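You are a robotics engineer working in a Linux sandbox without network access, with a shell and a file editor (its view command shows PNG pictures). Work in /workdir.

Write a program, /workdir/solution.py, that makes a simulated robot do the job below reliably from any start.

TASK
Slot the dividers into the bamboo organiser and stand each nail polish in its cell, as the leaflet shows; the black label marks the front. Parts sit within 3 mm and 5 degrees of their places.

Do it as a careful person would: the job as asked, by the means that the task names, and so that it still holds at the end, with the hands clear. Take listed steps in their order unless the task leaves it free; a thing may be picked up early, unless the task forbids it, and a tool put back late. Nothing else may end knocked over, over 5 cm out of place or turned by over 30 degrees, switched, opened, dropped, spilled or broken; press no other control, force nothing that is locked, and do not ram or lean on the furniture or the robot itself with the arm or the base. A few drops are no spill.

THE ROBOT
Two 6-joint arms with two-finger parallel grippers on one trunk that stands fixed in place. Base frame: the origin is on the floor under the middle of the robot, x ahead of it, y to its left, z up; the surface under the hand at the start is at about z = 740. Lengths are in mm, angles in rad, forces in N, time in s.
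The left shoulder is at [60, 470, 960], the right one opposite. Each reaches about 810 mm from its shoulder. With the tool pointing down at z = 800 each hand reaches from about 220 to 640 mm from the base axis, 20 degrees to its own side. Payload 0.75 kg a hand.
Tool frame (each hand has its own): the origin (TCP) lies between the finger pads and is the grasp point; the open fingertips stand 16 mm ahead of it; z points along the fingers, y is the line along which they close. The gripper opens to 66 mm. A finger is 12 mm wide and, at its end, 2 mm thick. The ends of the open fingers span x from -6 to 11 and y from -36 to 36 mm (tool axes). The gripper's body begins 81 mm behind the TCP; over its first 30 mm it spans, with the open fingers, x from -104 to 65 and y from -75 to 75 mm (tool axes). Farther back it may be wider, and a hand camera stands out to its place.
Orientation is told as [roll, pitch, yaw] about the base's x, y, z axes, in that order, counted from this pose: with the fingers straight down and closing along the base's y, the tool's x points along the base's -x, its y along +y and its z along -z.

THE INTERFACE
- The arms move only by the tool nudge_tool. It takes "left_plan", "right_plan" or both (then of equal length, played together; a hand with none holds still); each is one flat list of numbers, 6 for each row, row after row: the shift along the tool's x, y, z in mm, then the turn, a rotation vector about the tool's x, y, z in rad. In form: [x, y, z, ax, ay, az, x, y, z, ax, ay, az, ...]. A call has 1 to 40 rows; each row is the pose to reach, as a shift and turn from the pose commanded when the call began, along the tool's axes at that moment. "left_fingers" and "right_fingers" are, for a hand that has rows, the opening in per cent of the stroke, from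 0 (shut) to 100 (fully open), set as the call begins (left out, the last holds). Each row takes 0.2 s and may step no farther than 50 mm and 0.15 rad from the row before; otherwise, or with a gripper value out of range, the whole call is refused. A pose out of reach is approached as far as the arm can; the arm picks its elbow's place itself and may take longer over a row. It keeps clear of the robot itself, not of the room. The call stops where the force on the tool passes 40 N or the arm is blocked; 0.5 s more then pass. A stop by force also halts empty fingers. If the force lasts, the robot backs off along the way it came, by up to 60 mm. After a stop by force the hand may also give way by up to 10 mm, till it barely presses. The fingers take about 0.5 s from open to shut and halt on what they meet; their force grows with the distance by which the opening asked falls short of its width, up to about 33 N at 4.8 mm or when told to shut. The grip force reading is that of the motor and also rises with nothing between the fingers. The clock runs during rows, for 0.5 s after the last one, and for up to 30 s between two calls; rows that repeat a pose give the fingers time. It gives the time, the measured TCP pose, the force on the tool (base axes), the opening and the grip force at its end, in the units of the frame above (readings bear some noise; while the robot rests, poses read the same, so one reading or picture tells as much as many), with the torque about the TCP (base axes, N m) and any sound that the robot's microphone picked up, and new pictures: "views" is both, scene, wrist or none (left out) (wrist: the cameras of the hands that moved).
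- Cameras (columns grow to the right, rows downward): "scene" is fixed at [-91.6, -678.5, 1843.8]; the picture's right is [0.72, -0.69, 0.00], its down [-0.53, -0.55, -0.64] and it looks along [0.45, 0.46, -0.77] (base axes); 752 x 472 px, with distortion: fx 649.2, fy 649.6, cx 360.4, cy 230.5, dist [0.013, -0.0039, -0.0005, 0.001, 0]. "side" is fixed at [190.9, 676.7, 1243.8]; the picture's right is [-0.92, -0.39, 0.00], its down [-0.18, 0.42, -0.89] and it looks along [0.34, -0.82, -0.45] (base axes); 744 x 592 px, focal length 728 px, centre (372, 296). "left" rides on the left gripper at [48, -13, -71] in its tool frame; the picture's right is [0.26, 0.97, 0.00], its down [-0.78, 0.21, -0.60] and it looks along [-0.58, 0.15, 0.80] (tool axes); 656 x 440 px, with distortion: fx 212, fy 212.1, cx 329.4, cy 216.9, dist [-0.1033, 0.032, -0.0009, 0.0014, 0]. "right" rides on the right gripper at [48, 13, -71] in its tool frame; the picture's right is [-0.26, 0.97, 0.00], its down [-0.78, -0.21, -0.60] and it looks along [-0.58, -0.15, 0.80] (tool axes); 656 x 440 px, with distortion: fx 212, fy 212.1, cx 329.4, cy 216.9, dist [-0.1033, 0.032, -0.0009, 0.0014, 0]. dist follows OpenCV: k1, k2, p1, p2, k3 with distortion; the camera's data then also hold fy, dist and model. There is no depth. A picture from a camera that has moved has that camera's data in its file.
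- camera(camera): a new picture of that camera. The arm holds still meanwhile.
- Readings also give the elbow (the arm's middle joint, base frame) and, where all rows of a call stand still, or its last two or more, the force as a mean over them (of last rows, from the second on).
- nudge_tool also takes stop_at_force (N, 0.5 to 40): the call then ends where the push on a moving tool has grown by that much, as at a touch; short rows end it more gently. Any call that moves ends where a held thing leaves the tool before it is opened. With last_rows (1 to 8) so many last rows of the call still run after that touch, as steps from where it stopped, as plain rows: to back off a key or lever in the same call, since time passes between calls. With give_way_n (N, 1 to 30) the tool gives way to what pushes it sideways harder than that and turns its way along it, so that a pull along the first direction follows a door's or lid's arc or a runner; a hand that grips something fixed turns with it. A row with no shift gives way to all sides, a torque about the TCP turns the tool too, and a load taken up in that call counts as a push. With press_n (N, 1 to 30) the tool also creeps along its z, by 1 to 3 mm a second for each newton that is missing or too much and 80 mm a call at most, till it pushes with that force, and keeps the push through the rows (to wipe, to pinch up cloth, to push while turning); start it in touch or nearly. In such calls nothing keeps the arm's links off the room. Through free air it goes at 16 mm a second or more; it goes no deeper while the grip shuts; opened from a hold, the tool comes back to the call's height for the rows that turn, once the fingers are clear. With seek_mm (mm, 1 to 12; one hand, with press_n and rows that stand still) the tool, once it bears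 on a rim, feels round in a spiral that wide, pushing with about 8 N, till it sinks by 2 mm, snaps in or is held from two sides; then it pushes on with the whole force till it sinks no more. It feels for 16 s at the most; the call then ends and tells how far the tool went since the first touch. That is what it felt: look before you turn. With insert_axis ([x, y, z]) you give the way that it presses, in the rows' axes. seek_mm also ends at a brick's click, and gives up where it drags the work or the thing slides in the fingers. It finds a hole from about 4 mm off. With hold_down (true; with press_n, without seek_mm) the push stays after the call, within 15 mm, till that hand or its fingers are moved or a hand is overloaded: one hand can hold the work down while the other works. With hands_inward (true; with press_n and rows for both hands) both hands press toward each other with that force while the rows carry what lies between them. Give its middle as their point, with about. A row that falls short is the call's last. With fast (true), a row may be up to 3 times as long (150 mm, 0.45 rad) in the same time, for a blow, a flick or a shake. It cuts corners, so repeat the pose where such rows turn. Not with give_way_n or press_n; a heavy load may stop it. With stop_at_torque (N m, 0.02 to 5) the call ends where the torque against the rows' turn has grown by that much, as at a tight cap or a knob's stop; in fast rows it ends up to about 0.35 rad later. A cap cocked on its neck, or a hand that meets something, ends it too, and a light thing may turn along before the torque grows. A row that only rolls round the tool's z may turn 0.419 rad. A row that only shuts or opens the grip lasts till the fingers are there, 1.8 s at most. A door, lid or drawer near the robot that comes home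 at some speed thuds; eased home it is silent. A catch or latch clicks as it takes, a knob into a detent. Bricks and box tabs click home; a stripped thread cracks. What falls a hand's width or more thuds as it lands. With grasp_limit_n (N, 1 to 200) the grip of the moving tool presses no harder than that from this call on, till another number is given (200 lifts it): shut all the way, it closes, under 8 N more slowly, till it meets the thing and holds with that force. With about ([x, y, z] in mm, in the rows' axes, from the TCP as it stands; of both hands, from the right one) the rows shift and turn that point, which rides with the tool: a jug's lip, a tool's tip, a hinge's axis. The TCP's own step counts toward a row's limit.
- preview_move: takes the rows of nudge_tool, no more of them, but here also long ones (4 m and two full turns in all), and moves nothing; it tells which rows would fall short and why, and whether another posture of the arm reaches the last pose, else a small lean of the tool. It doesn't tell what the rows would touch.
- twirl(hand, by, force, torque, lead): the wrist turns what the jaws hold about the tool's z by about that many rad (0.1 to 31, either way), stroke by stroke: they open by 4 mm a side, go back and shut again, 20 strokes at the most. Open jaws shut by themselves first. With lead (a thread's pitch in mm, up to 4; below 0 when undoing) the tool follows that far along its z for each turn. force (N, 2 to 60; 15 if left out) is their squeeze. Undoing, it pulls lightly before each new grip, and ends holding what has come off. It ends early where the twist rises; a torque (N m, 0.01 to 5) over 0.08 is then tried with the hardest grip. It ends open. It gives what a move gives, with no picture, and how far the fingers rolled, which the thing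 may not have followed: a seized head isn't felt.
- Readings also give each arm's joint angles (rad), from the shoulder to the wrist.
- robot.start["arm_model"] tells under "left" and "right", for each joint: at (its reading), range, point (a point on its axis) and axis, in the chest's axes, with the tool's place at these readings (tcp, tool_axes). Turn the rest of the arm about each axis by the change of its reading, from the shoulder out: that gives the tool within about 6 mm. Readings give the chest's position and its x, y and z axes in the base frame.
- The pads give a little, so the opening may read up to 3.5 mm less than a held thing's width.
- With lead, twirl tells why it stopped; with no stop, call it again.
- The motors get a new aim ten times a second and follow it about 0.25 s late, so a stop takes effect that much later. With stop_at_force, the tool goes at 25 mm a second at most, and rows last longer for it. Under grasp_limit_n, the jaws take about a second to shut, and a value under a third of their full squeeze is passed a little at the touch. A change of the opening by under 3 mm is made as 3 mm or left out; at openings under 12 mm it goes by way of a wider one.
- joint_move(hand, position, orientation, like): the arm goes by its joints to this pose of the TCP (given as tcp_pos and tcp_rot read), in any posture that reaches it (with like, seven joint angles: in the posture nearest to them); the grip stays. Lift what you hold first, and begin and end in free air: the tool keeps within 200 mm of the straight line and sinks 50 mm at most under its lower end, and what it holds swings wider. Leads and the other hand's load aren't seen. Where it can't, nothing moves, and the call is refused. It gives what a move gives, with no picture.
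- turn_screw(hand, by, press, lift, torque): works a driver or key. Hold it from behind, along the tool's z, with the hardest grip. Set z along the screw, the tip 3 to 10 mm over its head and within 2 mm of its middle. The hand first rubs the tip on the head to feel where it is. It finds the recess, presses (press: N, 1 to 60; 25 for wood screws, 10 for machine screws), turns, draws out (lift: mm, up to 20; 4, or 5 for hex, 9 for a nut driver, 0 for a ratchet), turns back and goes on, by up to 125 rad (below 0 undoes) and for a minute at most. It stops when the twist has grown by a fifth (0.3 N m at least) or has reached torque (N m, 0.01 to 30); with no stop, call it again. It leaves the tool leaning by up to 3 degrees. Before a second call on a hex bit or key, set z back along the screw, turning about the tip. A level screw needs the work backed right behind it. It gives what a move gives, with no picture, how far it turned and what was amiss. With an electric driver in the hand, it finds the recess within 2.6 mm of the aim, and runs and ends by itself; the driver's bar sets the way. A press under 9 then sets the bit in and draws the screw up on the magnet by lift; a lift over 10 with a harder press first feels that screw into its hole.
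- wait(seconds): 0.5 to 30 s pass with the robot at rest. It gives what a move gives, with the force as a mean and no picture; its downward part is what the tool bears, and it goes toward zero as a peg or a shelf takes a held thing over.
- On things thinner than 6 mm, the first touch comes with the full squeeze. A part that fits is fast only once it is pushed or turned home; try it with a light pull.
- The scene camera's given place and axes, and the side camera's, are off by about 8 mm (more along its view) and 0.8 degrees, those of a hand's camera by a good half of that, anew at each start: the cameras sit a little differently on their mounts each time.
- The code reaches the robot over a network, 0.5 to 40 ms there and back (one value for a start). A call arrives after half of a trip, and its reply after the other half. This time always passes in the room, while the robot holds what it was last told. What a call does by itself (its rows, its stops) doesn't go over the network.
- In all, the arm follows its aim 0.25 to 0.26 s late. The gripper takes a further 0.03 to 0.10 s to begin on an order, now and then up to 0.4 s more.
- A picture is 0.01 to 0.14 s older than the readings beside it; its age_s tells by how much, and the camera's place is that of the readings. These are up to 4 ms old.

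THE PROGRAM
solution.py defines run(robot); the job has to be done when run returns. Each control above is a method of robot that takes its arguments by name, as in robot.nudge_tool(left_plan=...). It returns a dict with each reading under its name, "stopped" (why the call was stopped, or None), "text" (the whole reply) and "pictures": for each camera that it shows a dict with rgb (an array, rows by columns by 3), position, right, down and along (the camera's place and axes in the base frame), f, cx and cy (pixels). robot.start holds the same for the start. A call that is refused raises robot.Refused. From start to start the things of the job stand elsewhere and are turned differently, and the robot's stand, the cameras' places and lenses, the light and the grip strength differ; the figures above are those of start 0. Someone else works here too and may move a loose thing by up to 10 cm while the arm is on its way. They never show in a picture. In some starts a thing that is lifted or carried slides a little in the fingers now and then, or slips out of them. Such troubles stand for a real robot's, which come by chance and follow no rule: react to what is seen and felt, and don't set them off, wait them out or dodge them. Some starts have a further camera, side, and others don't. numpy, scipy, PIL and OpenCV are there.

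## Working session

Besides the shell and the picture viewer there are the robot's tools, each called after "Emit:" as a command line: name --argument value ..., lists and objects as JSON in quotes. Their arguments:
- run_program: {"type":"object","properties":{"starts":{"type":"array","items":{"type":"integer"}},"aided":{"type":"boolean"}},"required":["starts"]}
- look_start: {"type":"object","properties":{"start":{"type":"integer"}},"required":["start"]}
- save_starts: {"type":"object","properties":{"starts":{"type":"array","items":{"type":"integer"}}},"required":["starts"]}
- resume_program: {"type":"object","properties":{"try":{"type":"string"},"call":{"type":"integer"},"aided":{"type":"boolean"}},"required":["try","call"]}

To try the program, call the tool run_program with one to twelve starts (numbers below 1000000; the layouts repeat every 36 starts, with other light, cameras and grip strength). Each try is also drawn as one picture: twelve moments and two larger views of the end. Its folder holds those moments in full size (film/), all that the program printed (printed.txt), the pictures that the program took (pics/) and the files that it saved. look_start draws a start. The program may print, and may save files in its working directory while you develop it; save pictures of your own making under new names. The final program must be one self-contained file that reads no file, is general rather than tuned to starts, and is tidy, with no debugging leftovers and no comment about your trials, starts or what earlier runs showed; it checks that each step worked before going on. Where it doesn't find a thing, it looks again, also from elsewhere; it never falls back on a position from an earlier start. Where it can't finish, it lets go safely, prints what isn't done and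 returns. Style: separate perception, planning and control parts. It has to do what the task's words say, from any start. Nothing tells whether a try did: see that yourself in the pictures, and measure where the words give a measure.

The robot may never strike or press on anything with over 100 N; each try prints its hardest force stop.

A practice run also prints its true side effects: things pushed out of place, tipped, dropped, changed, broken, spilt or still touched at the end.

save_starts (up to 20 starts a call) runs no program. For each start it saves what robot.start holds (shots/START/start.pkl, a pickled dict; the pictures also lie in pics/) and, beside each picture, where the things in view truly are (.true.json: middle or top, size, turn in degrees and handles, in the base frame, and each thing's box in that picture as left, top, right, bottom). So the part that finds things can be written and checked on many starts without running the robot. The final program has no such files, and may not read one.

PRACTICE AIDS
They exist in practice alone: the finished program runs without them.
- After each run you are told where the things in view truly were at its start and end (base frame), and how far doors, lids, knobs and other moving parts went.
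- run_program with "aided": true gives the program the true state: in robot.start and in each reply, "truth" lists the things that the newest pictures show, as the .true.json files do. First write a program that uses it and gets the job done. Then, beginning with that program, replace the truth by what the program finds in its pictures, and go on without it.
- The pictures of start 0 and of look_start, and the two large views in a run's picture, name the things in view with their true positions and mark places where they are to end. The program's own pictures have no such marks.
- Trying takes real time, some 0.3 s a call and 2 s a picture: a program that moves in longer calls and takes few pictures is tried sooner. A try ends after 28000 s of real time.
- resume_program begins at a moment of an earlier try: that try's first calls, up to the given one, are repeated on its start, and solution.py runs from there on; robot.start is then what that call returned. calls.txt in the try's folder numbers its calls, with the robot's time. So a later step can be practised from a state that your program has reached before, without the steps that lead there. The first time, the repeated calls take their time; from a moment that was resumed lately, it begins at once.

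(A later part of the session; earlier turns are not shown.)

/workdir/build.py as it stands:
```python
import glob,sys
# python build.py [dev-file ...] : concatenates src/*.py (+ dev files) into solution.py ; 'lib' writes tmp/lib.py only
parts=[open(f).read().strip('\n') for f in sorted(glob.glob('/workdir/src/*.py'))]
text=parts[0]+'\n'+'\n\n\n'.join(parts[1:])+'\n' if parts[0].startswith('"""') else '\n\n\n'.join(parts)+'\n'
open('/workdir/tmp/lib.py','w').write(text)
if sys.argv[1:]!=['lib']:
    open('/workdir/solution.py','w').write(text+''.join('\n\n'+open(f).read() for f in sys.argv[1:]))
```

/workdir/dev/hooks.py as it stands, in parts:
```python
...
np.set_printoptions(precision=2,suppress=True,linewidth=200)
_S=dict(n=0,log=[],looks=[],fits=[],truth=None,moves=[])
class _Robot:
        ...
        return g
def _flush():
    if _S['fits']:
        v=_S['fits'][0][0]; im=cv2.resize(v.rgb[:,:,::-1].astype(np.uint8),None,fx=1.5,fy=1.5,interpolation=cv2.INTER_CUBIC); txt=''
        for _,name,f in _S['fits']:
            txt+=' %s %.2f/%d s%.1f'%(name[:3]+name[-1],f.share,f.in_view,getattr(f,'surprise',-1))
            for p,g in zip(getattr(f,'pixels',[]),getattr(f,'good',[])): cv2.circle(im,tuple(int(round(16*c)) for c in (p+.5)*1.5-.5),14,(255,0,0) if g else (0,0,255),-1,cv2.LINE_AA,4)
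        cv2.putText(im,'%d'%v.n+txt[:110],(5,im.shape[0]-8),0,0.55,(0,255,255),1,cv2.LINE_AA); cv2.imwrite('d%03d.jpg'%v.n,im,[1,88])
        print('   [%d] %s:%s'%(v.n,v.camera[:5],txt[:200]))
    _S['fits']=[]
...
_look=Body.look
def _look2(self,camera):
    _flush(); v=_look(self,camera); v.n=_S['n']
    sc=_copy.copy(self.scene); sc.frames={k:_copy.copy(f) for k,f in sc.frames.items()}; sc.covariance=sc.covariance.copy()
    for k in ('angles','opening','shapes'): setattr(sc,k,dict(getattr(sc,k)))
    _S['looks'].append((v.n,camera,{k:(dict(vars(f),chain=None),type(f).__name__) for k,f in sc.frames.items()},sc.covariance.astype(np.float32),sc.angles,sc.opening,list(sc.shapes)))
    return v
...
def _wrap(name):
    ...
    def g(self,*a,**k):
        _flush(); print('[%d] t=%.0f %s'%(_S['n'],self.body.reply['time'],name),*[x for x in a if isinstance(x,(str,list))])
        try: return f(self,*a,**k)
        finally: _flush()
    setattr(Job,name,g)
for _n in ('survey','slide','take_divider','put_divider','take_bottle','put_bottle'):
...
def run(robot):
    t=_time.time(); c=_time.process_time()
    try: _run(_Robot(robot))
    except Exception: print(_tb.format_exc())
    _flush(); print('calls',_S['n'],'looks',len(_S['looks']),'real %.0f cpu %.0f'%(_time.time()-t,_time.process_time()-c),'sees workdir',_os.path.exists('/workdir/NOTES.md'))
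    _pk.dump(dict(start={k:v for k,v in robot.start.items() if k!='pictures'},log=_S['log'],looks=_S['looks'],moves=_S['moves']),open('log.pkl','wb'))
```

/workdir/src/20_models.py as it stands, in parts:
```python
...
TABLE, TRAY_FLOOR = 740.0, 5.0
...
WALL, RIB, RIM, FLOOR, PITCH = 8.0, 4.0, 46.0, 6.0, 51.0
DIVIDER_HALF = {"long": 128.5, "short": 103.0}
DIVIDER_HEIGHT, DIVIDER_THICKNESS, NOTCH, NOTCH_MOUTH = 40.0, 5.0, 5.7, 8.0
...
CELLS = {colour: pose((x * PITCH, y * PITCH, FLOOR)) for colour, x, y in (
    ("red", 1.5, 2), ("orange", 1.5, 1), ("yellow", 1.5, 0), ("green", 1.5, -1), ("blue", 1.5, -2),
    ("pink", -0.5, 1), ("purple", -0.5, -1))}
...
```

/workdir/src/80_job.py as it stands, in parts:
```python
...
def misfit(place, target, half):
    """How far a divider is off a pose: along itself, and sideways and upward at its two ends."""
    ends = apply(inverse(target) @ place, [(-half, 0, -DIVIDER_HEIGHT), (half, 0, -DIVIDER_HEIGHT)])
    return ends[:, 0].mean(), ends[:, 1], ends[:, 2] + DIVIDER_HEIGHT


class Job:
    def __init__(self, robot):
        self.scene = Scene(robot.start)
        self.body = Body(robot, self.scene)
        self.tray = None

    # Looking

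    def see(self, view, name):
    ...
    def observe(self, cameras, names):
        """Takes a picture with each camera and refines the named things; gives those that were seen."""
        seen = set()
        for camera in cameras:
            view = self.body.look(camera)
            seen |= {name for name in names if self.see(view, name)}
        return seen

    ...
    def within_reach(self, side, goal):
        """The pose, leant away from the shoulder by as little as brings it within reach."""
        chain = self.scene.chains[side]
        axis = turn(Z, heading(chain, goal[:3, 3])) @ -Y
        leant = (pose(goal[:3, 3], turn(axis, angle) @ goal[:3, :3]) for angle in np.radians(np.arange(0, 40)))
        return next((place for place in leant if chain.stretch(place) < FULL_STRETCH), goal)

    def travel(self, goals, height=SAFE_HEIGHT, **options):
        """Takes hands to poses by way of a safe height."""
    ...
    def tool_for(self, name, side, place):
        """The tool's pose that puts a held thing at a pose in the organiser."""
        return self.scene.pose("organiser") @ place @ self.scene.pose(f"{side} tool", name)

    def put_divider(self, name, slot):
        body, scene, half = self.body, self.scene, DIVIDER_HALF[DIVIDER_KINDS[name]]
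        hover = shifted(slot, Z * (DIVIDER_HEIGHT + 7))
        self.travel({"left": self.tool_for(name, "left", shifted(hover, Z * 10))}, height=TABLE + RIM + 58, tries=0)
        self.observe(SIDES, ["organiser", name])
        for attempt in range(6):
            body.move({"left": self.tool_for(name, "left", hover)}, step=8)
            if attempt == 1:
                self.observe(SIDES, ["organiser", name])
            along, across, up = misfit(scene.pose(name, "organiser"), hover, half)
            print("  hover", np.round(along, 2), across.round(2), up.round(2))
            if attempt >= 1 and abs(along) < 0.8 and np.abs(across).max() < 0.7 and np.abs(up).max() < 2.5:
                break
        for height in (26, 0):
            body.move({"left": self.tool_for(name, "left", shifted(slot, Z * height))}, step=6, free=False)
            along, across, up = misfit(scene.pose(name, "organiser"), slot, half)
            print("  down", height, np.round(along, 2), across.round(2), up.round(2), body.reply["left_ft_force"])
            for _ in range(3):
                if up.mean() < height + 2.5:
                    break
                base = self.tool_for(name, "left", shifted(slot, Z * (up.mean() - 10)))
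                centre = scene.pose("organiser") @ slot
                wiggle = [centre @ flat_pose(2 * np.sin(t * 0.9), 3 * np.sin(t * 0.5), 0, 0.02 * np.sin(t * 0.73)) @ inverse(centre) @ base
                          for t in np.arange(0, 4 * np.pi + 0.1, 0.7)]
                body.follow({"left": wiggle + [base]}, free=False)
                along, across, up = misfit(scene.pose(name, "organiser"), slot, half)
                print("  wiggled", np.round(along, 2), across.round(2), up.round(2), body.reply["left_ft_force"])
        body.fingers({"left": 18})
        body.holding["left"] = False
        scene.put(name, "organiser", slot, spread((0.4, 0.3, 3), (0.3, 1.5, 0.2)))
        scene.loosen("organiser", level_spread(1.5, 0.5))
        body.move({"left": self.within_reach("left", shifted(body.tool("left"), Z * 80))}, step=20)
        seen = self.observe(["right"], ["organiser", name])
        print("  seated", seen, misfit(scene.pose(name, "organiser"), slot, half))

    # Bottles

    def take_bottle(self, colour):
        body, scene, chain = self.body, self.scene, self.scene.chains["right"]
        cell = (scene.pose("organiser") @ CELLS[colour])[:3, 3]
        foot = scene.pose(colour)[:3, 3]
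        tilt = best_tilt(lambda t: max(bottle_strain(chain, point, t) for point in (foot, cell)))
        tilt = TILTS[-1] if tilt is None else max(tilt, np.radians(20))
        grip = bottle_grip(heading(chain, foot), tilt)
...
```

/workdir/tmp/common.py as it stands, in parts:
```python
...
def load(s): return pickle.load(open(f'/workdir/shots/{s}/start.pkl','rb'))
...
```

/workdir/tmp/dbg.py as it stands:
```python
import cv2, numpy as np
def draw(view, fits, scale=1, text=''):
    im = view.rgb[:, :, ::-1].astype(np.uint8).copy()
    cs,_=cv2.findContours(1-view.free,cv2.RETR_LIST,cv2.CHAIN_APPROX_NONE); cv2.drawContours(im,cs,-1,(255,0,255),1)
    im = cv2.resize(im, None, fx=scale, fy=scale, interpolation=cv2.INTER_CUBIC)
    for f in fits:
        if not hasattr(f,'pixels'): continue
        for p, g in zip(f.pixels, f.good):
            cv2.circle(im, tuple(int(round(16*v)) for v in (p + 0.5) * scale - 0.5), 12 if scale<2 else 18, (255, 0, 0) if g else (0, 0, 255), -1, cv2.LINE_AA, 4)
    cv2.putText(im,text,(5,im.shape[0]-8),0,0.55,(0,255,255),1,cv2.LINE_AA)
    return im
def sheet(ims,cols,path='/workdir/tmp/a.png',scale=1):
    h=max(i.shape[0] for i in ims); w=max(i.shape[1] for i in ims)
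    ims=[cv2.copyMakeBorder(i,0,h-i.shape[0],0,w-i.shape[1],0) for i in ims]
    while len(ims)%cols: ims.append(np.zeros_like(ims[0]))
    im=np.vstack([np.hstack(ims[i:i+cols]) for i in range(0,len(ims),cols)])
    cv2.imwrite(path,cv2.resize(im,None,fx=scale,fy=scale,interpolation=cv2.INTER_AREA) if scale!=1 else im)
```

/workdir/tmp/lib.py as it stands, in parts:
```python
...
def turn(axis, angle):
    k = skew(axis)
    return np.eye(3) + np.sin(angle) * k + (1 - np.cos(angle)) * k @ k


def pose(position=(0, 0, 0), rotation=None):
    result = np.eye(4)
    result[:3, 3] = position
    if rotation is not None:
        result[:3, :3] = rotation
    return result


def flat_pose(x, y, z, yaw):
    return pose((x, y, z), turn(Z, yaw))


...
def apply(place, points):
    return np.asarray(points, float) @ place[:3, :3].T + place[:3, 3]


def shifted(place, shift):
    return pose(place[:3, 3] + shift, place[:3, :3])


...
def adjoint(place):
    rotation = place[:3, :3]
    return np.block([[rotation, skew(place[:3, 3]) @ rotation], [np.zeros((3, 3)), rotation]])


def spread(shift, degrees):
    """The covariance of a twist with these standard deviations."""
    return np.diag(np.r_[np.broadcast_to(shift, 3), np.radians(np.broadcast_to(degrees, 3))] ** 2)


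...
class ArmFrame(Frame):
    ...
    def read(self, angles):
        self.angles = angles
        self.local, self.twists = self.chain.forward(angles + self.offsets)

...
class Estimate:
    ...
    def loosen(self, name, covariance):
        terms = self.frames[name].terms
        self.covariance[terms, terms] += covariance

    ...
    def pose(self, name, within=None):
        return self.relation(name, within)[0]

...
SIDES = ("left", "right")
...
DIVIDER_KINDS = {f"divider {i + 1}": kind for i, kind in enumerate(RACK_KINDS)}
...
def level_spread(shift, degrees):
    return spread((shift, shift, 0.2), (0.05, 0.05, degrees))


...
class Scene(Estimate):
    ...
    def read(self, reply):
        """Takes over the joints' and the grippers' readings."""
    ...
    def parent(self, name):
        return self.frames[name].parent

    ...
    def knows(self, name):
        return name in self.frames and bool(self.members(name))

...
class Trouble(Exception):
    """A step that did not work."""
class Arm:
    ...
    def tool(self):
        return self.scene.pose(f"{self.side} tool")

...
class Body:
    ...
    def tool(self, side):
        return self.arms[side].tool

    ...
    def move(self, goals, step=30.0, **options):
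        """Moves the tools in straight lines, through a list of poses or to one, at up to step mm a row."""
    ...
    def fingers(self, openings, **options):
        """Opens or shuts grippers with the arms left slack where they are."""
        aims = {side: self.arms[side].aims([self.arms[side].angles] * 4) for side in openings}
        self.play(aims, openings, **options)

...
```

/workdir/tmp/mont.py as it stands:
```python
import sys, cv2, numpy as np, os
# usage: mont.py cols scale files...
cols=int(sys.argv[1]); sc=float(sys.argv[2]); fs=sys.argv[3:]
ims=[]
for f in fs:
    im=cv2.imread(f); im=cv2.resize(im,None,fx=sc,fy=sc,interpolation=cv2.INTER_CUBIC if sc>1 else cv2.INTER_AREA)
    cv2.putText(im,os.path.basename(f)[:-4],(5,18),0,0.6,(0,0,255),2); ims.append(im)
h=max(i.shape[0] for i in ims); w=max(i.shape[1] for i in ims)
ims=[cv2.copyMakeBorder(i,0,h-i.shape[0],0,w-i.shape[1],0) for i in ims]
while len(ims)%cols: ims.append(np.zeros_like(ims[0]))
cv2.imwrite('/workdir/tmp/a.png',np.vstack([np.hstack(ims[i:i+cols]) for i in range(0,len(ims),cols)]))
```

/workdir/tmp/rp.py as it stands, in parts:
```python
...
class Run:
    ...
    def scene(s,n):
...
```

```bash
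cd /workdir && python - <<'E'
p='dev/hooks.py'; s=open(p).read()
s=s.replace('''_S=dict(''','''import json as _json, builtins as _b
_OPT=_json.load(open('/workdir/dev/opts.json')); _out=open('dbg.txt','w')
def print(*a,**k): _b.print(*a,file=_out,flush=True,**k)
_S=dict(''')
s=s.replace('''        print('   [%d] %s:%s'%(v.n,v.camera[:5],txt[:200]))''','''        print('   [%d] %s:%s'%(v.n,v.camera[:5],txt[:150]),_versus([n for _,n,f in _S['fits']]))''')
s=s.replace('''def _flush():''','''def _versus(names):
    sc=_S.get('scene'); T=_S['truth']; org=[t for t in T or [] if 'organiser' in t['name']]
    if not org or not sc.knows('organiser'): return ''
    O=flat_pose(*org[0]['centre'][:2],740,np.radians(org[0]['yaw']+90)); out=''
    for n in dict.fromkeys(names):
        if n in('organiser','rack') or not sc.knows(n) or sc.parent(n)=='table': continue
        e=apply(sc.pose(n,'organiser'),Z*(39 if n in CELLS else -20)); w=apply(O,e)
        t=min([t for t in T if ('bottle' in t['name'])==(n in CELLS)],key=lambda t:np.linalg.norm(t['centre']-w))
        out+='| %s true-est %s tilt %s'%(n[:3]+n[-1],(t['centre']-w).round(1),t['tilt'])
    return out
def _flush():''')
s=s.replace('''    _flush(); v=_look(self,camera); v.n=_S['n']''','''    _flush(); v=_look(self,camera); v.n=_S['n']; _S['scene']=self.scene''')
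s=s.replace('''        _flush(); print('[%d] t=%.0f %s'%(_S['n'],self.body.reply['time'],name),*[x for x in a if isinstance(x,(str,list))])
''','''        _flush(); print('[%d] t=%.0f %s'%(_S['n'],self.body.reply['time'],name),*[x for x in a if isinstance(x,(str,list))])
        _S[name]=_S.get(name,0)+1
        if _S[name]>_OPT.get(name,99): raise SystemError('dev stop')
''')
s=s.replace('''    except Exception: print(_tb.format_exc())
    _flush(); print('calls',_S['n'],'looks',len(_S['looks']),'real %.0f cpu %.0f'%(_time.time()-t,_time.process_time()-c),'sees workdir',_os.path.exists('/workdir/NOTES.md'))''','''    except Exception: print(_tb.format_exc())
    _flush(); print('calls',_S['n'],'looks',len(_S['looks']),'real %.0f cpu %.0f'%(_time.time()-t,_time.process_time()-c))
    _b.print(''.join(l[:160].rstrip()+'\\n' for l in open('dbg.txt').readlines()[-3:]))''')
open(p,'w').write(s)
p='src/80_job.py'; s=open(p).read()
s=s.replace('''        seen = self.observe(["right"], ["organiser", name])
        print("  seated", seen, misfit(scene.pose(name, "organiser"), slot, half))
''','''        seen = self.observe(SIDES, ["organiser", name])
        print("  seated", seen, misfit(scene.pose(name, "organiser"), slot, half))
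        if name not in seen or misfit(scene.pose(name, "organiser"), slot, half)[2].max() > 5:
            raise Trouble("not seated")
''')
open(p,'w').write(s)
E
echo '{"take_bottle":2}' > dev/opts.json; python build.py dev/hooks.py
```

```text
(no output)
```

Emit:
run_program --starts '[4]' --aided true

```text
start 4: the program ran to its end; ended at 142 s after 69 calls; force stops 0; side effects: none; picture: runs/008_start4/film.png
truly, at the start (base frame, mm): long divider middle [568.0, 340.0, 765.0], turned -5.0 degrees; long divider middle [562.0, 274.0, 765.0], turned -5.0 degrees; long divider middle [557.0, 209.0, 765.0], turned -5.0 degrees; short divider middle [571.0, 373.0, 765.0], turned -5.0 degrees; short divider middle [565.0, 307.0, 765.0], turned -5.0 degrees; short divider middle [560.0, 242.0, 765.0], turned -5.0 degrees; short divider middle [554.0, 176.0, 765.0], turned -5.0 degrees; nail polish bottle middle [592.0, -337.0, 784.0], turned -90.0 degrees; nail polish bottle middle [528.0, -263.0, 784.0], turned -90.0 degrees; nail polish bottle middle [464.0, -337.0, 784.0], turned -90.0 degrees; nail polish bottle middle [656.0, -263.0, 784.0], turned -90.0 degrees; nail polish bottle middle [464.0, -263.0, 784.0], turned -90.0 degrees; nail polish bottle middle [528.0, -337.0, 784.0], turned -90.0 degrees; nail polish bottle middle [592.0, -263.0, 784.0], turned -90.0 degrees; bamboo organiser middle [540.0, -40.0, 763.0], turned -90.0 degrees; white tray middle [560.0, -300.0, 745.0], turned -90.0 degrees
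truly, at the end (base frame, mm): long divider middle [568.0, 340.0, 765.0], turned -5.0 degrees; long divider middle [318.0, -21.0, 789.0], turned -95.0 degrees; long divider middle [335.0, -42.0, 770.0], turned -125.0 degrees; short divider middle [571.0, 373.0, 765.0], turned -5.0 degrees; short divider middle [565.0, 307.0, 765.0], turned -5.0 degrees; short divider middle [560.0, 242.0, 765.0], turned -5.0 degrees; short divider middle [554.0, 176.0, 765.0], turned -5.0 degrees; nail polish bottle middle [592.0, -337.0, 784.0], turned -90.0 degrees; nail polish bottle middle [528.0, -263.0, 784.0], turned -90.0 degrees; nail polish bottle middle [464.0, -337.0, 784.0], turned -90.0 degrees; nail polish bottle middle [656.0, -263.0, 784.0], turned -90.0 degrees; nail polish bottle middle [464.0, -263.0, 784.0], turned -90.0 degrees; nail polish bottle middle [528.0, -337.0, 784.0], turned -90.0 degrees; nail polish bottle middle [592.0, -263.0, 784.0], turned -90.0 degrees; bamboo organiser middle [316.0, -19.0, 763.0], turned -95.0 degrees; white tray middle [560.0, -300.0, 745.0], turned -90.0 degrees
   [69] right: orgr 0.47/530 s2.6 orgr 0.36/317 s3.0 orgr 0.51/561 s0.8 orgr 0.34/353 s3.7 orgr 0.38/336 s2.0 orgr 0.42/249 s3.6 orgr 0.44/246 s2.1 div4 0.21/12
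Not done: not seated
calls 69 looks 20 real 119 cpu 14
```

```bash
cd /workdir && cut -c1-200 runs/008_start4/dbg.txt; ls runs/008_start4/*.jpg | sed -n 8,13p; python tmp/mont.py 2 0.8 $(ls runs/008_start4/*.jpg | sed -n 10,13p)
```

```text
[0] t=0 survey
   [4] left : orgr 0.95/379 s0.9 orgr 0.95/379 s1.6 orgr 0.95/379 s1.9 orgr 0.64/353 s1.3 orgr 0.94/378 s3.6 orgr 0.95/379 s1.2 rack 0.92/927 s1.1 rack 0.92/927 s1 
   [5] right: orgr 0.99/435 s1.8 redd 0.97/33 s1.0 redd 0.22/38 s2.6 orae 0.90/39 s1.1 orae 0.07/20 s1.2 orae 0.67/22 s0.8 yelw 0.89/45 s0.9 gren 0.76/29 s1.3 gren 
[5] t=4 slide
   [7] left : orgr 0.97/279 s0.9 
   [8] right: orgr 0.89/257 s1.5 
   [17] left : orgr 0.98/327 s1.3 
   [18] right: orgr 0.93/295 s1.9 
[18] t=30 take_divider divider 2
   [20] left : rack 0.95/1359 s2.1 
[24] t=45 put_divider divider 2
   [26] left : orgr 0.91/419 s1.6 div2 0.99/136 s1.8 | div2 true-est [-0.3 -0.   0.2] tilt 0
   [27] right: orgr 0.78/348 s1.0 div2 0.71/110 s0.4 | div2 true-est [-0.2  0.1  0.4] tilt 0
  hover -0.3 [0.5  0.32] [-1.76 -1.36]
   [30] left : orgr 0.87/396 s1.7 div2 0.99/136 s0.7 | div2 true-est [0.5 0.2 0.5] tilt 0
  hover -0.37 [-0.26 -0.16] [-0.49 -0.48]
   [31] right: orgr 0.79/345 s0.5 div2 0.72/113 s0.9 | div2 true-est [0.4 0.1 0.5] tilt 0
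  down 26 0.03 [0.26 0.65] [27.61 28.57] [1.8, -2.5, 5.4]
  down 0 3.68 [0.92 0.76] [13.   17.09] [-2.4, 4.0, 16.3]
  wiggled 3.63 [ 0.82 -1.24] [11.75 14.18] [-14.7, 19.8, 8.3]
  wiggled 3.95 [ 0.27 -0.69] [ 8.86 12.48] [-12.7, 17.1, 5.8]
  wiggled 4.24 [1.23 0.46] [ 8.42 13.4 ] [-11.6, 15.4, 7.0]
   [39] left : orgr 0.68/649 s4.3 div2 0.82/229 s1.4 | div2 true-est [-0.8 -0.5 16.7] tilt 9
  seated {'divider 2', 'organiser'} (np.float64(0.15645566300554492), array([-0.03,  0.18]), array([3.5 , 3.68]))
   [40] right: orgr 0.62/496 s2.9 div2 0.23/128 s0.6 | div2 true-est [-0.8 -0.4 16.4] tilt 9
[40] t=77 take_divider divider 4
   [42] left : rack 0.94/1225 s2.3 
[47] t=92 put_divider divider 4
   [49] left : orgr 0.42/643 s4.5 orgr 0.56/655 s1.6 orgr 0.60/641 s1.3 orgr 0.61/641 s1.9 orgr 0.49/667 s2.2 orgr 0.57/661 s1.6 orgr 0.58/662 s2.2 div4 0.71/140 s1 | div4 true-est [ 1.4 -1.9  0.9] ti
   [50] right: orgr 0.56/452 s0.5 div4 0.49/102 s1.8 | div4 true-est [ 0.5 -1.9 -0.1] tilt 3
  hover -1.21 [-1.96 -0.95] [-1.11 -1.11]
   [53] left : orgr 0.59/630 s1.3 div4 0.71/141 s1.4 | div4 true-est [ 0.5 -1.6  1.6] tilt 3
  hover 0.34 [1.09 0.18] [-1.58 -1.61]
   [54] right: orgr 0.60/447 s0.3 div4 0.46/112 s2.5 | div4 true-est [ 0.5 -1.6  1.6] tilt 3
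  hover -0.31 [-0.57 -0.9 ] [-0.09 -0.69]
  hover 0.53 [1.56 0.97] [-0.28  0.06]
  hover 0.98 [0.35 0.19] [-0.32  0.51]
  hover 0.34 [1.42 0.78] [0.05 0.2 ]
  down 26 1.68 [1.76 1.29] [37.39 39.34] [2.0, -1.4, 20.7]
  wiggled 1.33 [-3.25 -3.16] [30.19 30.83] [-8.9, 12.9, 1.1]
  wiggled -0.35 [0.25 0.81] [23.28 23.03] [-9.8, 17.2, 4.8]
  down 0 3.63 [2.44 3.93] [19.51 24.43] [-2.7, 5.5, 27.4]
  wiggled 3.23 [ 1.56 -0.4 ] [20.89 22.46] [-10.4, 18.7, 10.3]
  wiggled 3.78 [0.85 0.43] [20.96 24.37] [-10.2, 17.7, 10.3]
  wiggled 0.27 [0.75 1.79] [20.86 22.36] [-6.1, 13.4, 12.3]
   [68] left : orgr 0.52/810 s2.2 orgr 0.52/810 s2.2 orgr 0.52/808 s3.0 orgr 0.52/810 s2.6 orgr 0.46/837 s2.7 orgr 0.41/888 s3.1 orgr 0.45/819 s2.6 div4 0.66/205 s3 | div4 true-est [-0.1  0.2 -7.8] ti
  seated {'divider 4'} (np.float64(0.36587230680316907), array([-0.28,  0.55]), array([3.9 , 5.68]))
   [69] right: orgr 0.47/530 s2.6 orgr 0.36/317 s3.0 orgr 0.51/561 s0.8 orgr 0.34/353 s3.7 orgr 0.38/336 s2.0 orgr 0.42/249 s3.6 orgr 0.44/246 s2.1 div4 0.21/126 s0 | div4 true-est [-0.1  0.2 -7.8] ti
Not done: not seated
calls 69 looks 20 real 119 cpu 14
runs/008_start4/d026.jpg
runs/008_start4/d027.jpg
runs/008_start4/d030.jpg
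runs/008_start4/d031.jpg
runs/008_start4/d039.jpg
runs/008_start4/d040.jpg
```

View /workdir/tmp/a.png

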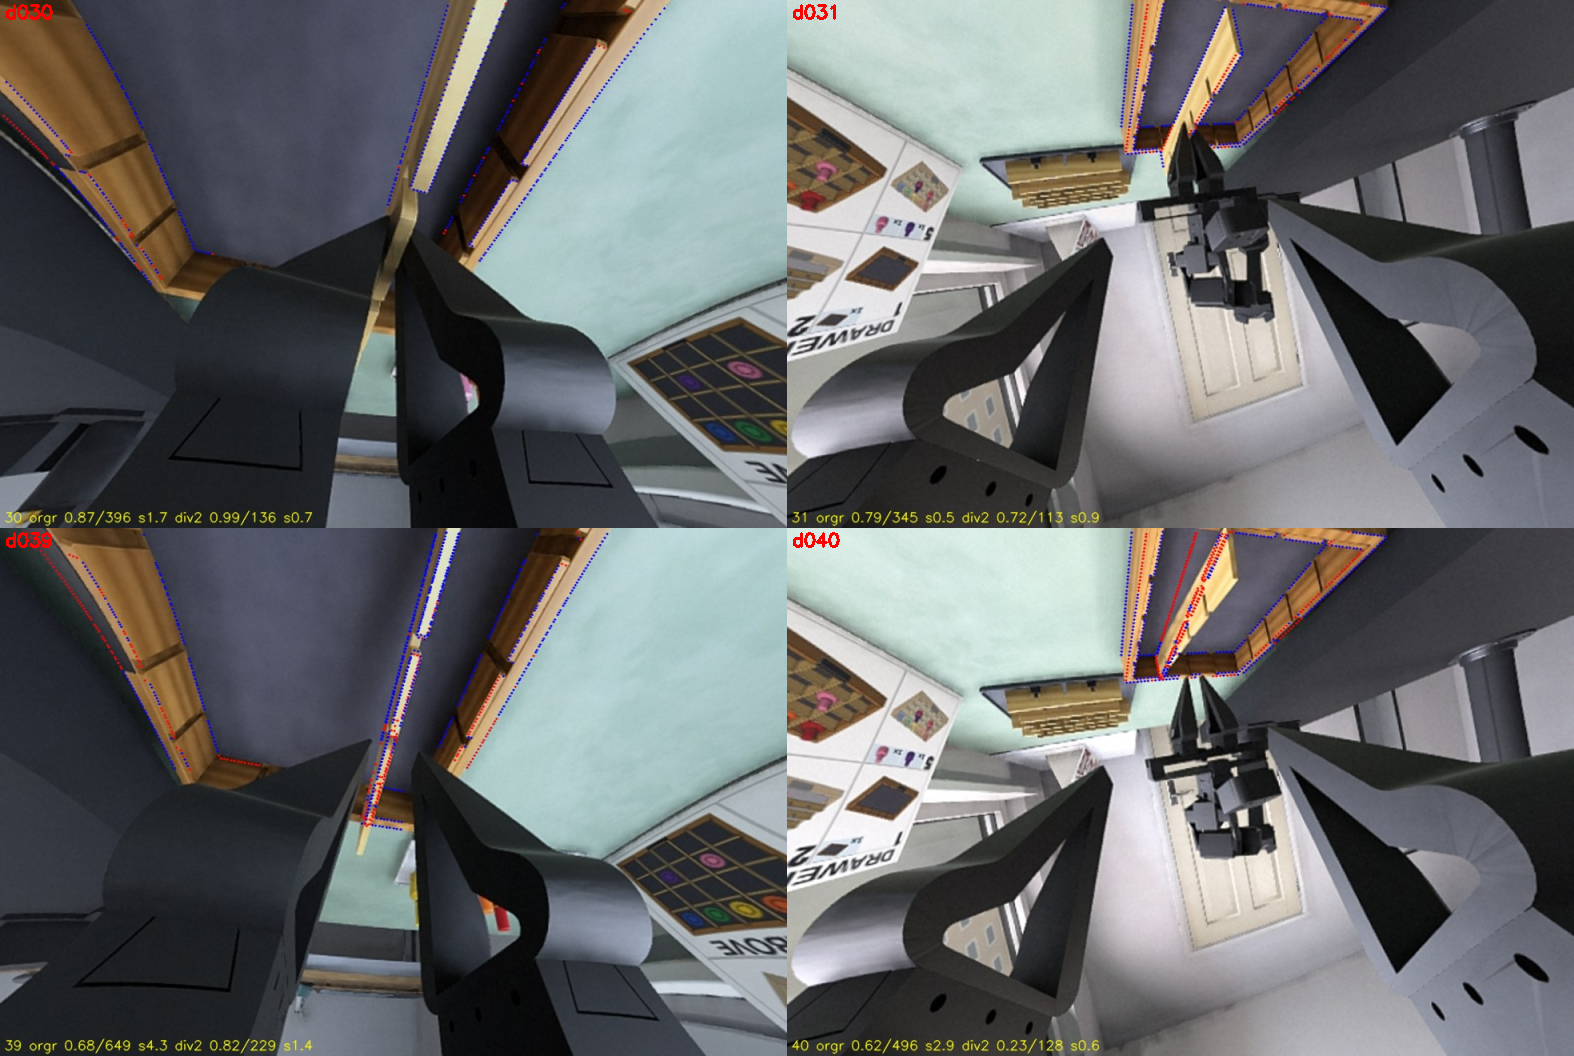

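```bash
cd /workdir && python - <<'E'
p='src/80_job.py'; s=open(p).read()
a=s.index('    def put_divider'); b=s.index('    # Bottles')
s=s[:a]+'''    def put_divider(self, name, slot):
        body, scene, half = self.body, self.scene, DIVIDER_HALF[DIVIDER_KINDS[name]]

        def entry(inset, near, far):
            corner = pose((inset - half, 0, near), turn(Y, (near - far) / (2 * half)))
            return slot @ corner @ pose((half, 0, DIVIDER_HEIGHT))

        def report(text):
            along, across, up = misfit(scene.pose(name, "organiser"), slot, half)
            print("  ", text, np.round(along, 2), across.round(2), (up - 40).round(2), body.reply["left_ft_force"])

        def check(text):
            report(text)
            scene.loosen(name, pivot_spread(scene.pose("left fingers", name), 0.5, 2.0))
            scene.loosen("organiser", level_spread(0.7, 0.2))
            self.observe(SIDES[::-1], ["organiser", name])
            report("   seen")

        hover = entry(1.8, 6, 22)
        self.travel({"left": self.tool_for(name, "left", shifted(hover, Z * 10))}, height=TABLE + RIM + 58, tries=0)
        self.observe(SIDES, ["organiser", name])
        for attempt in range(7):
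            body.move({"left": self.tool_for(name, "left", hover)}, step=8)
            if attempt == 1:
                self.observe(SIDES, ["organiser", name])
            along, across, up = misfit(scene.pose(name, "organiser"), hover, half)
            report("hover")
            if attempt >= 1 and abs(along) < 0.9 and np.abs(across).max() < 0.7 and np.abs(up).max() < 2.5:
                break
        for text, place in (("dip", entry(1.8, -8, 8)), ("push", entry(-1.5, -8, 8)), ("level", entry(-1.2, -9, -9)),
                            ("down", entry(0, -43, -43))):
            body.move({"left": self.tool_for(name, "left", place)}, step=5, free=False)
            check(text)
        body.fingers({"left": 18})
        body.holding["left"] = False
        scene.place(name, "organiser", scene.pose(name), spread((0.6, 0.4, 2), (0.3, 1.0, 0.2)))
        scene.loosen("organiser", level_spread(1.5, 0.5))
        body.move({"left": self.within_reach("left", shifted(body.tool("left"), Z * 80))}, step=20)
        seen = self.observe(SIDES[::-1], ["organiser", name])
        report("seated")
        if name not in seen or misfit(scene.pose(name, "organiser"), slot, half)[2].max() > 4:
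            raise Trouble("not seated")

'''+s[b:]
s=s.replace('''class Job:''','''def pivot_spread(fingers, shift, degrees):
    """The covariance of a held thing that slides between the pads and pivots about them."""
    effect = adjoint(fingers @ pose((3, 0, 8)))
    return effect @ spread((shift, 0.1, shift), (0.3, degrees, 0.3)) @ effect.T


class Job:''')
open(p,'w').write(s)
E
echo '{"take_divider":5}' > dev/opts.json; python build.py dev/hooks.py
```

```text
(no output)
```

Emit:
run_program --starts '[4]' --aided true

```text
start 4: the program ran to its end; ended at 73 s after 52 calls; force stops 0; side effects: none; picture: runs/009_start4/film.png
truly, at the start (base frame, mm): long divider middle [568.0, 340.0, 765.0], turned -5.0 degrees; long divider middle [562.0, 274.0, 765.0], turned -5.0 degrees; long divider middle [557.0, 209.0, 765.0], turned -5.0 degrees; short divider middle [571.0, 373.0, 765.0], turned -5.0 degrees; short divider middle [565.0, 307.0, 765.0], turned -5.0 degrees; short divider middle [560.0, 242.0, 765.0], turned -5.0 degrees; short divider middle [554.0, 176.0, 765.0], turned -5.0 degrees; nail polish bottle middle [592.0, -337.0, 784.0], turned -90.0 degrees; nail polish bottle middle [528.0, -263.0, 784.0], turned -90.0 degrees; nail polish bottle middle [464.0, -337.0, 784.0], turned -90.0 degrees; nail polish bottle middle [656.0, -263.0, 784.0], turned -90.0 degrees; nail polish bottle middle [464.0, -263.0, 784.0], turned -90.0 degrees; nail polish bottle middle [528.0, -337.0, 784.0], turned -90.0 degrees; nail polish bottle middle [592.0, -263.0, 784.0], turned -90.0 degrees; bamboo organiser middle [540.0, -40.0, 763.0], turned -90.0 degrees; white tray middle [560.0, -300.0, 745.0], turned -90.0 degrees
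truly, at the end (base frame, mm): long divider middle [568.0, 340.0, 765.0], turned -5.0 degrees; long divider middle [562.0, 275.0, 765.0], turned -5.0 degrees; long divider middle [378.0, -27.0, 786.0], turned -94.0 degrees; short divider middle [571.0, 373.0, 765.0], turned -5.0 degrees; short divider middle [565.0, 307.0, 765.0], turned -5.0 degrees; short divider middle [560.0, 242.0, 765.0], turned -5.0 degrees; short divider middle [554.0, 176.0, 765.0], turned -5.0 degrees; nail polish bottle middle [592.0, -337.0, 784.0], turned -90.0 degrees; nail polish bottle middle [528.0, -263.0, 784.0], turned -90.0 degrees; nail polish bottle middle [464.0, -337.0, 784.0], turned -90.0 degrees; nail polish bottle middle [656.0, -263.0, 784.0], turned -90.0 degrees; nail polish bottle middle [464.0, -263.0, 784.0], turned -90.0 degrees; nail polish bottle middle [528.0, -337.0, 784.0], turned -90.0 degrees; nail polish bottle middle [592.0, -263.0, 784.0], turned -90.0 degrees; bamboo organiser middle [324.0, -18.0, 763.0], turned -95.0 degrees; white tray middle [560.0, -300.0, 745.0], turned -90.0 degrees
   [52] left : orgr 0.81/442 s1.1 div2 0.89/263 s5.9 | div2 true-est [-0.  -2.6  1.1] tilt 9
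Not done: not seated
calls 52 looks 21 real 63 cpu 8
```

```bash
cd /workdir && cut -c1-200 runs/009_start4/dbg.txt | tail -n +10 | head -120
```

```text
   [21] left : rack 0.96/1349 s2.0 
[25] t=46 put_divider divider 2
   [27] left : orgr 0.91/430 s1.8 div2 1.00/134 s1.8 | div2 true-est [-0.3 -1.2  0.1] tilt 4
   [28] right: orgr 0.84/344 s0.7 div2 0.71/104 s0.8 | div2 true-est [-0.4 -1.5  0.2] tilt 4
   hover 3.3 [0.7  1.84] [ 6.33 23.86] [-4.0, 6.6, 2.2]
   [31] left : orgr 0.91/427 s1.0 div2 0.99/135 s0.9 | div2 true-est [ 0.1 -0.8  0.9] tilt 4
   hover 2.96 [ 0.82 -0.22] [ 7.77 24.6 ] [2.0, -2.3, 0.6]
   [32] right: orgr 0.83/336 s0.8 div2 0.70/109 s0.4 | div2 true-est [ 0.1 -0.9  0.9] tilt 4
   hover -0.39 [-0.76 -1.05] [ 2.58 16.67] [-0.9, 1.3, 4.0]
   hover 2.73 [1.11 2.68] [ 5.61 22.77] [7.5, -11.5, -4.4]
   hover 1.49 [0.58 1.02] [ 5.79 21.63] [9.8, -13.3, -5.8]
   hover 0.78 [0.01 0.61] [ 5.29 20.9 ] [13.8, -19.9, -3.3]
   dip -0.39 [-1.48 -1.41] [-8.19  6.11] [-4.4, 7.6, 3.0]
   [38] right: orgr 0.81/341 s0.8 div2 0.72/109 s0.7 | div2 true-est [-0.1 -0.7  0.4] tilt 3
      seen 0.14 [-1.32 -2.79] [-9.06  5.17] [-4.4, 7.6, 3.0]
   [39] left : orgr 0.91/390 s1.7 div2 0.99/134 s1.6 | div2 true-est [ 0.2 -0.7  1. ] tilt 3
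   push -0.59 [-1.42 -2.38] [-7.05  9.51] [13.1, -20.7, -5.3]
   [41] right: orgr 0.82/341 s0.5 div2 0.74/105 s0.4 | div2 true-est [ 0.  -0.6  0.7] tilt 4
      seen -0.35 [-1.33 -2.72] [-8.1  10.64] [13.1, -20.7, -5.3]
   [42] left : orgr 0.88/401 s0.8 div2 1.00/134 s1.1 | div2 true-est [ 0.2 -0.5  0.8] tilt 4
   level 0.4 [0.9  2.19] [-6.79 -5.66] [-13.2, 19.0, 0.9]
   [44] right: orgr 0.81/334 s0.5 div2 0.73/104 s1.8 | div2 true-est [ 0.5 -1.7  0.8] tilt 2
      seen 1.23 [-0.01  3.42] [-12.18   0.17] [-13.2, 19.0, 0.9]
   [45] left : orgr 0.90/376 s1.1 div2 0.97/137 s1.3 | div2 true-est [ 0.6 -1.1  1. ] tilt 2
   down 6.6 [1.98 4.06] [-27.91 -21.58] [-11.3, 17.4, 14.8]
   [47] right: orgr 0.82/328 s1.5 div2 0.56/97 s3.1 | div2 true-est [2.3 1.7 3. ] tilt 9
      seen 8.58 [0.71 5.22] [-42.43  -1.23] [-11.3, 17.4, 14.8]
   [48] left : orgr 0.96/337 s3.8 div2 0.94/141 s3.1 | div2 true-est [ 2.4 -1.7 15.1] tilt 9
   [51] right: orgr 0.75/383 s0.3 div2 0.73/121 s5.2 | div2 true-est [ 1.9 -3.7  3.9] tilt 9
   seated 4.97 [0.42 6.5 ] [-41.83   0.08] [9.3, -12.6, -3.2]
   [52] left : orgr 0.81/442 s1.1 div2 0.89/263 s5.9 | div2 true-est [-0.  -2.6  1.1] tilt 9
Not done: not seated
calls 52 looks 21 real 63 cpu 8
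```

```bash
cd /workdir/tmp && cat > t6.py <<'E'
from rp import *
np.set_printoptions(precision=0,suppress=True,linewidth=220,formatter={'float':lambda v:'%5.0f'%v})
for name in sys.argv[1:]:
  r=Run(name)
  print('call  step | err=reached-want | lag=reached-aim | tool err')
  for n,s,free,q0,want,q,aim,way,g in r.d['moves']:
    if s=='left' and n>14: print(n,'f' if free else 'c',(want-q0)*1e3,(q-want)*1e3,(q-aim)*1e3,'%5.1f %5.1f %5.1f'%tuple(g[:3]),g[3:]*1e3)
E
python t6.py 009; python t6.py 008 | head -22
```

```text
call  step | err=reached-want | lag=reached-aim | tool err
15 c [  302  -477   937   -98  -422   346] [   -2    -1    -9    -5     6    -3] [   -3    44    -0    -3     6    -4]   2.9  -1.6   2.5 [   -1    -6    -4]
17 f [   -0  -147   -43    40   186   -56] [   -1    -3    -6     5     4     1] [   -0    42     7     2     1     4]   0.6  -1.4   2.8 [   -6     1     6]
20 f [ -527   378  -640   108   207  -622] [    1    -3     0    -3     3    -0] [    4     1     8     0     4    -1]  -0.1   0.7   2.1 [    0    -1    -3]
22 f [    5    74    29   -10   -94    18] [   -1    -2     2    -2    -2     1] [   -2     0    10     1     2    -1]   0.1   0.6   0.3 [    2    -1    -0]
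23 f [    0    43     8    -0   -52     5] [   -0     6    -6     0     8    -5] [    1     7     2     1    10    -5]  -0.3   0.3  -1.5 [    5     6    -4]
25 f [   -0   -97   -38     7   134   -13] [    0     8     7     0    -1     2] [    1    52    15     0    -0     6]  -2.5   1.3  -6.6 [    7    12     2]
26 f [  447    63  -144   246    49 -1219] [   -2    -4     8    -5    -6    -4] [   -4     2    21    -4    -6     2]   1.3   1.7  -0.1 [    1    -6    -2]
29 f [    2    15    -1     1   -12     4] [    1    -1    -1    -1    -7     5] [   -2     3    11    -4    -1    -1]   0.9  -1.6   1.1 [   -6    -5     5]
30 f [   -1     0     2     1     7    -5] [    1    -0    -7    -1     3    -2] [    0    26     0    -2    -2     2]   0.5  -1.2   2.5 [   -3    -3    -3]
33 f [   -2     2     3     1    -0     2] [   -0     5     5    -1    -1    -2] [    3     8     5    -2    -2    -5]  -0.6   1.7  -4.4 [    8     4    -1]
34 f [    1    -5    -4     1    -0     2] [   -1     2    -4    -1    -5     5] [    0    52    15    -2    -6     0]   1.7  -1.2   0.2 [   -5    -3     6]
35 f [    1    -3     5     0     4    -5] [   -1     3    -4    -0     2     1] [    0    54    -1    -2    -2     4]   0.8  -0.0  -0.3 [    1     0     2]
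36 f [    1    -3     5     0    -2    -1] [   -1     1     1    -0    -1     1] [    0    54    -0    -2     2     2]   0.4   0.7  -0.9 [    2     1     2]
37 c [    1    18    12     3   -31    -7] [    1    -3     8    -3     1     2] [   -2     5     7    -7     3     6]  -1.2   1.8  -1.0 [    7     2     0]
40 c [   -7    -7     8     7    -5    -5] [    4    -6     8    -0    -5    -0] [    7    49     7    -4    -4     4]  -2.1  -0.9   1.2 [   -2    -2    -4]
43 c [   15    72  -113   -58    95    51] [    0    -1    -7    -1     1     6] [   -2     7    10    -1    -1     5]   1.3  -1.6   2.8 [   -5    -3     5]
46 c [   12    87   -47   -31    -2     8] [    1   -24   -14     6    11     8] [   -2   -16     3     6    14     7]   2.1  -5.9  18.3 [  -25    -8     8]
50 f [    0   -94   -91    -5   184    16] [   -0    -6     4    -1    -3     2] [    0    48    21    -1    -5     1]   0.4  -0.2   2.5 [   -3    -1     2]
call  step | err=reached-want | lag=reached-aim | tool err
16 f [   -0  -151   -38    40   185   -56] [   -2    -1    -4     6    -1    -0] [   -3    38    13     3    -2     0]   0.8  -1.5   1.5 [   -8     1     5]
19 f [ -530   374  -666   102   233  -626] [   -1    -2    -1     4     2    -0] [    0     3     3     7     5    -4]  -0.0   0.0   1.3 [   -5     1    -0]
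21 f [    4    71    36   -15   -98    19] [    1    -1     8   -11   -10     7] [   -2     3    11    -3    -4     3]  -0.1   1.3  -1.9 [    7    -5     1]
22 f [   -1    42     2     8   -43    -2] [    1    -1    -1    -3     3     2] [   -1     2     8    -3     2     4]  -0.3  -0.1   0.8 [    3     0    -0]
24 f [   -0   -97   -38     7   135   -13] [   -1    15    -2     7     1    -3] [   -2    52    14     4    -1     1]  -1.7   0.2  -8.0 [    2    16     1]
25 f [  461    85  -175   194   101 -1178] [   -1     2    -8    -2     6     7] [   -3     7    -1    -1     7     8]   1.0  -0.3   1.0 [    1    -1     6]
28 f [    1    11    12    -5   -16    -2] [   -1     0     5     1    -7    -3] [   -1     7     5     3    -0     3]   0.4   0.3  -1.6 [   -2    -1    -1]
29 f [    1    -1    -4    -1     6     3] [   -1    -1     1     1     1    -3] [   -1    25    18     1    -3    -2]   0.3   0.5   0.4 [   -0     1    -1]
32 c [    0    30    14     3   -43    -6] [   -0    -7     7    -1    -6     1] [   -1    -0    11    -1    -4     5]   0.3   0.1   2.1 [   -4    -3     1]
33 c [    1    47     7     3   -48    -8] [    1   -26     0     4     8     1] [    1   -19     4     4    10     5]   0.3  -3.1  15.1 [  -17    -6    -1]
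34 c [   -1    17    -1    -5     0     1] [    3   -10    -6     3     7    -5] [    1    -4    11     3     4    -1]  -0.7  -3.2   7.9 [  -10    -4    -8]
35 c [   -3    14     7    -3   -11     5] [    3   -14     2     5    -3    -3] [    1    -7    19     4    -6     2]  -0.8  -3.4   7.7 [  -15    -5    -4]
36 c [   -3    17    -1    -4    -2     2] [    3   -22    11     2   -12    -2] [    0   -16    28     2   -15     2]   0.0  -3.5  10.2 [  -21   -12    -3]
38 f [    0  -106   -75   -10   179    23] [   -0     2     5    -2    -3     3] [   -1    50    22     0    -6     1]   0.0   0.9  -2.5 [    4     1     3]
41 f [ -591  -157   337  -160  -209  1042] [   -1    -7    -1     3     5    -5] [   -1    -0     4     4     6    -5]   0.3   1.7   3.6 [  -10    -4     2]
43 f [    9    83    26   -21   -96    19] [   -4     4    -2     4    -2    -3] [   -7     4     2     7     3    -7]   0.7   1.2  -1.7 [   -1     2     2]
44 f [    3    40    11    -5   -53     7] [    4     5    -4     1     4     3] [   -1     7    -1     7     7    -3]  -1.0  -2.0  -1.7 [    1     5    -0]
45 f [   -4    -5     5    -0    -4    -4] [    4    -2     0    -3    -3     1] [    4    49     0     1     3     4]  -0.1  -2.0   0.9 [    1    -4    -5]
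47 f [   -0  -103   -36     8   139   -13] [   -1     5   -16     1    11    -5] [   -0    55     3     2     7    -1]   2.1  -0.5   1.8 [    1     1    -3]
48 f [  646    59   -90   192    56  -994] [    0    -3     8    -4    -3     3] [   -2     4     5    -2     4     3]  -0.4   1.7  -1.1 [    4    -3     1]
51 f [   16    23   -18     2    -2    -6] [    1    -5    14     0    -9     4] [   -1    -0    22    -1    -3     6]  -1.3   1.4  -1.1 [    0     0     4]
```

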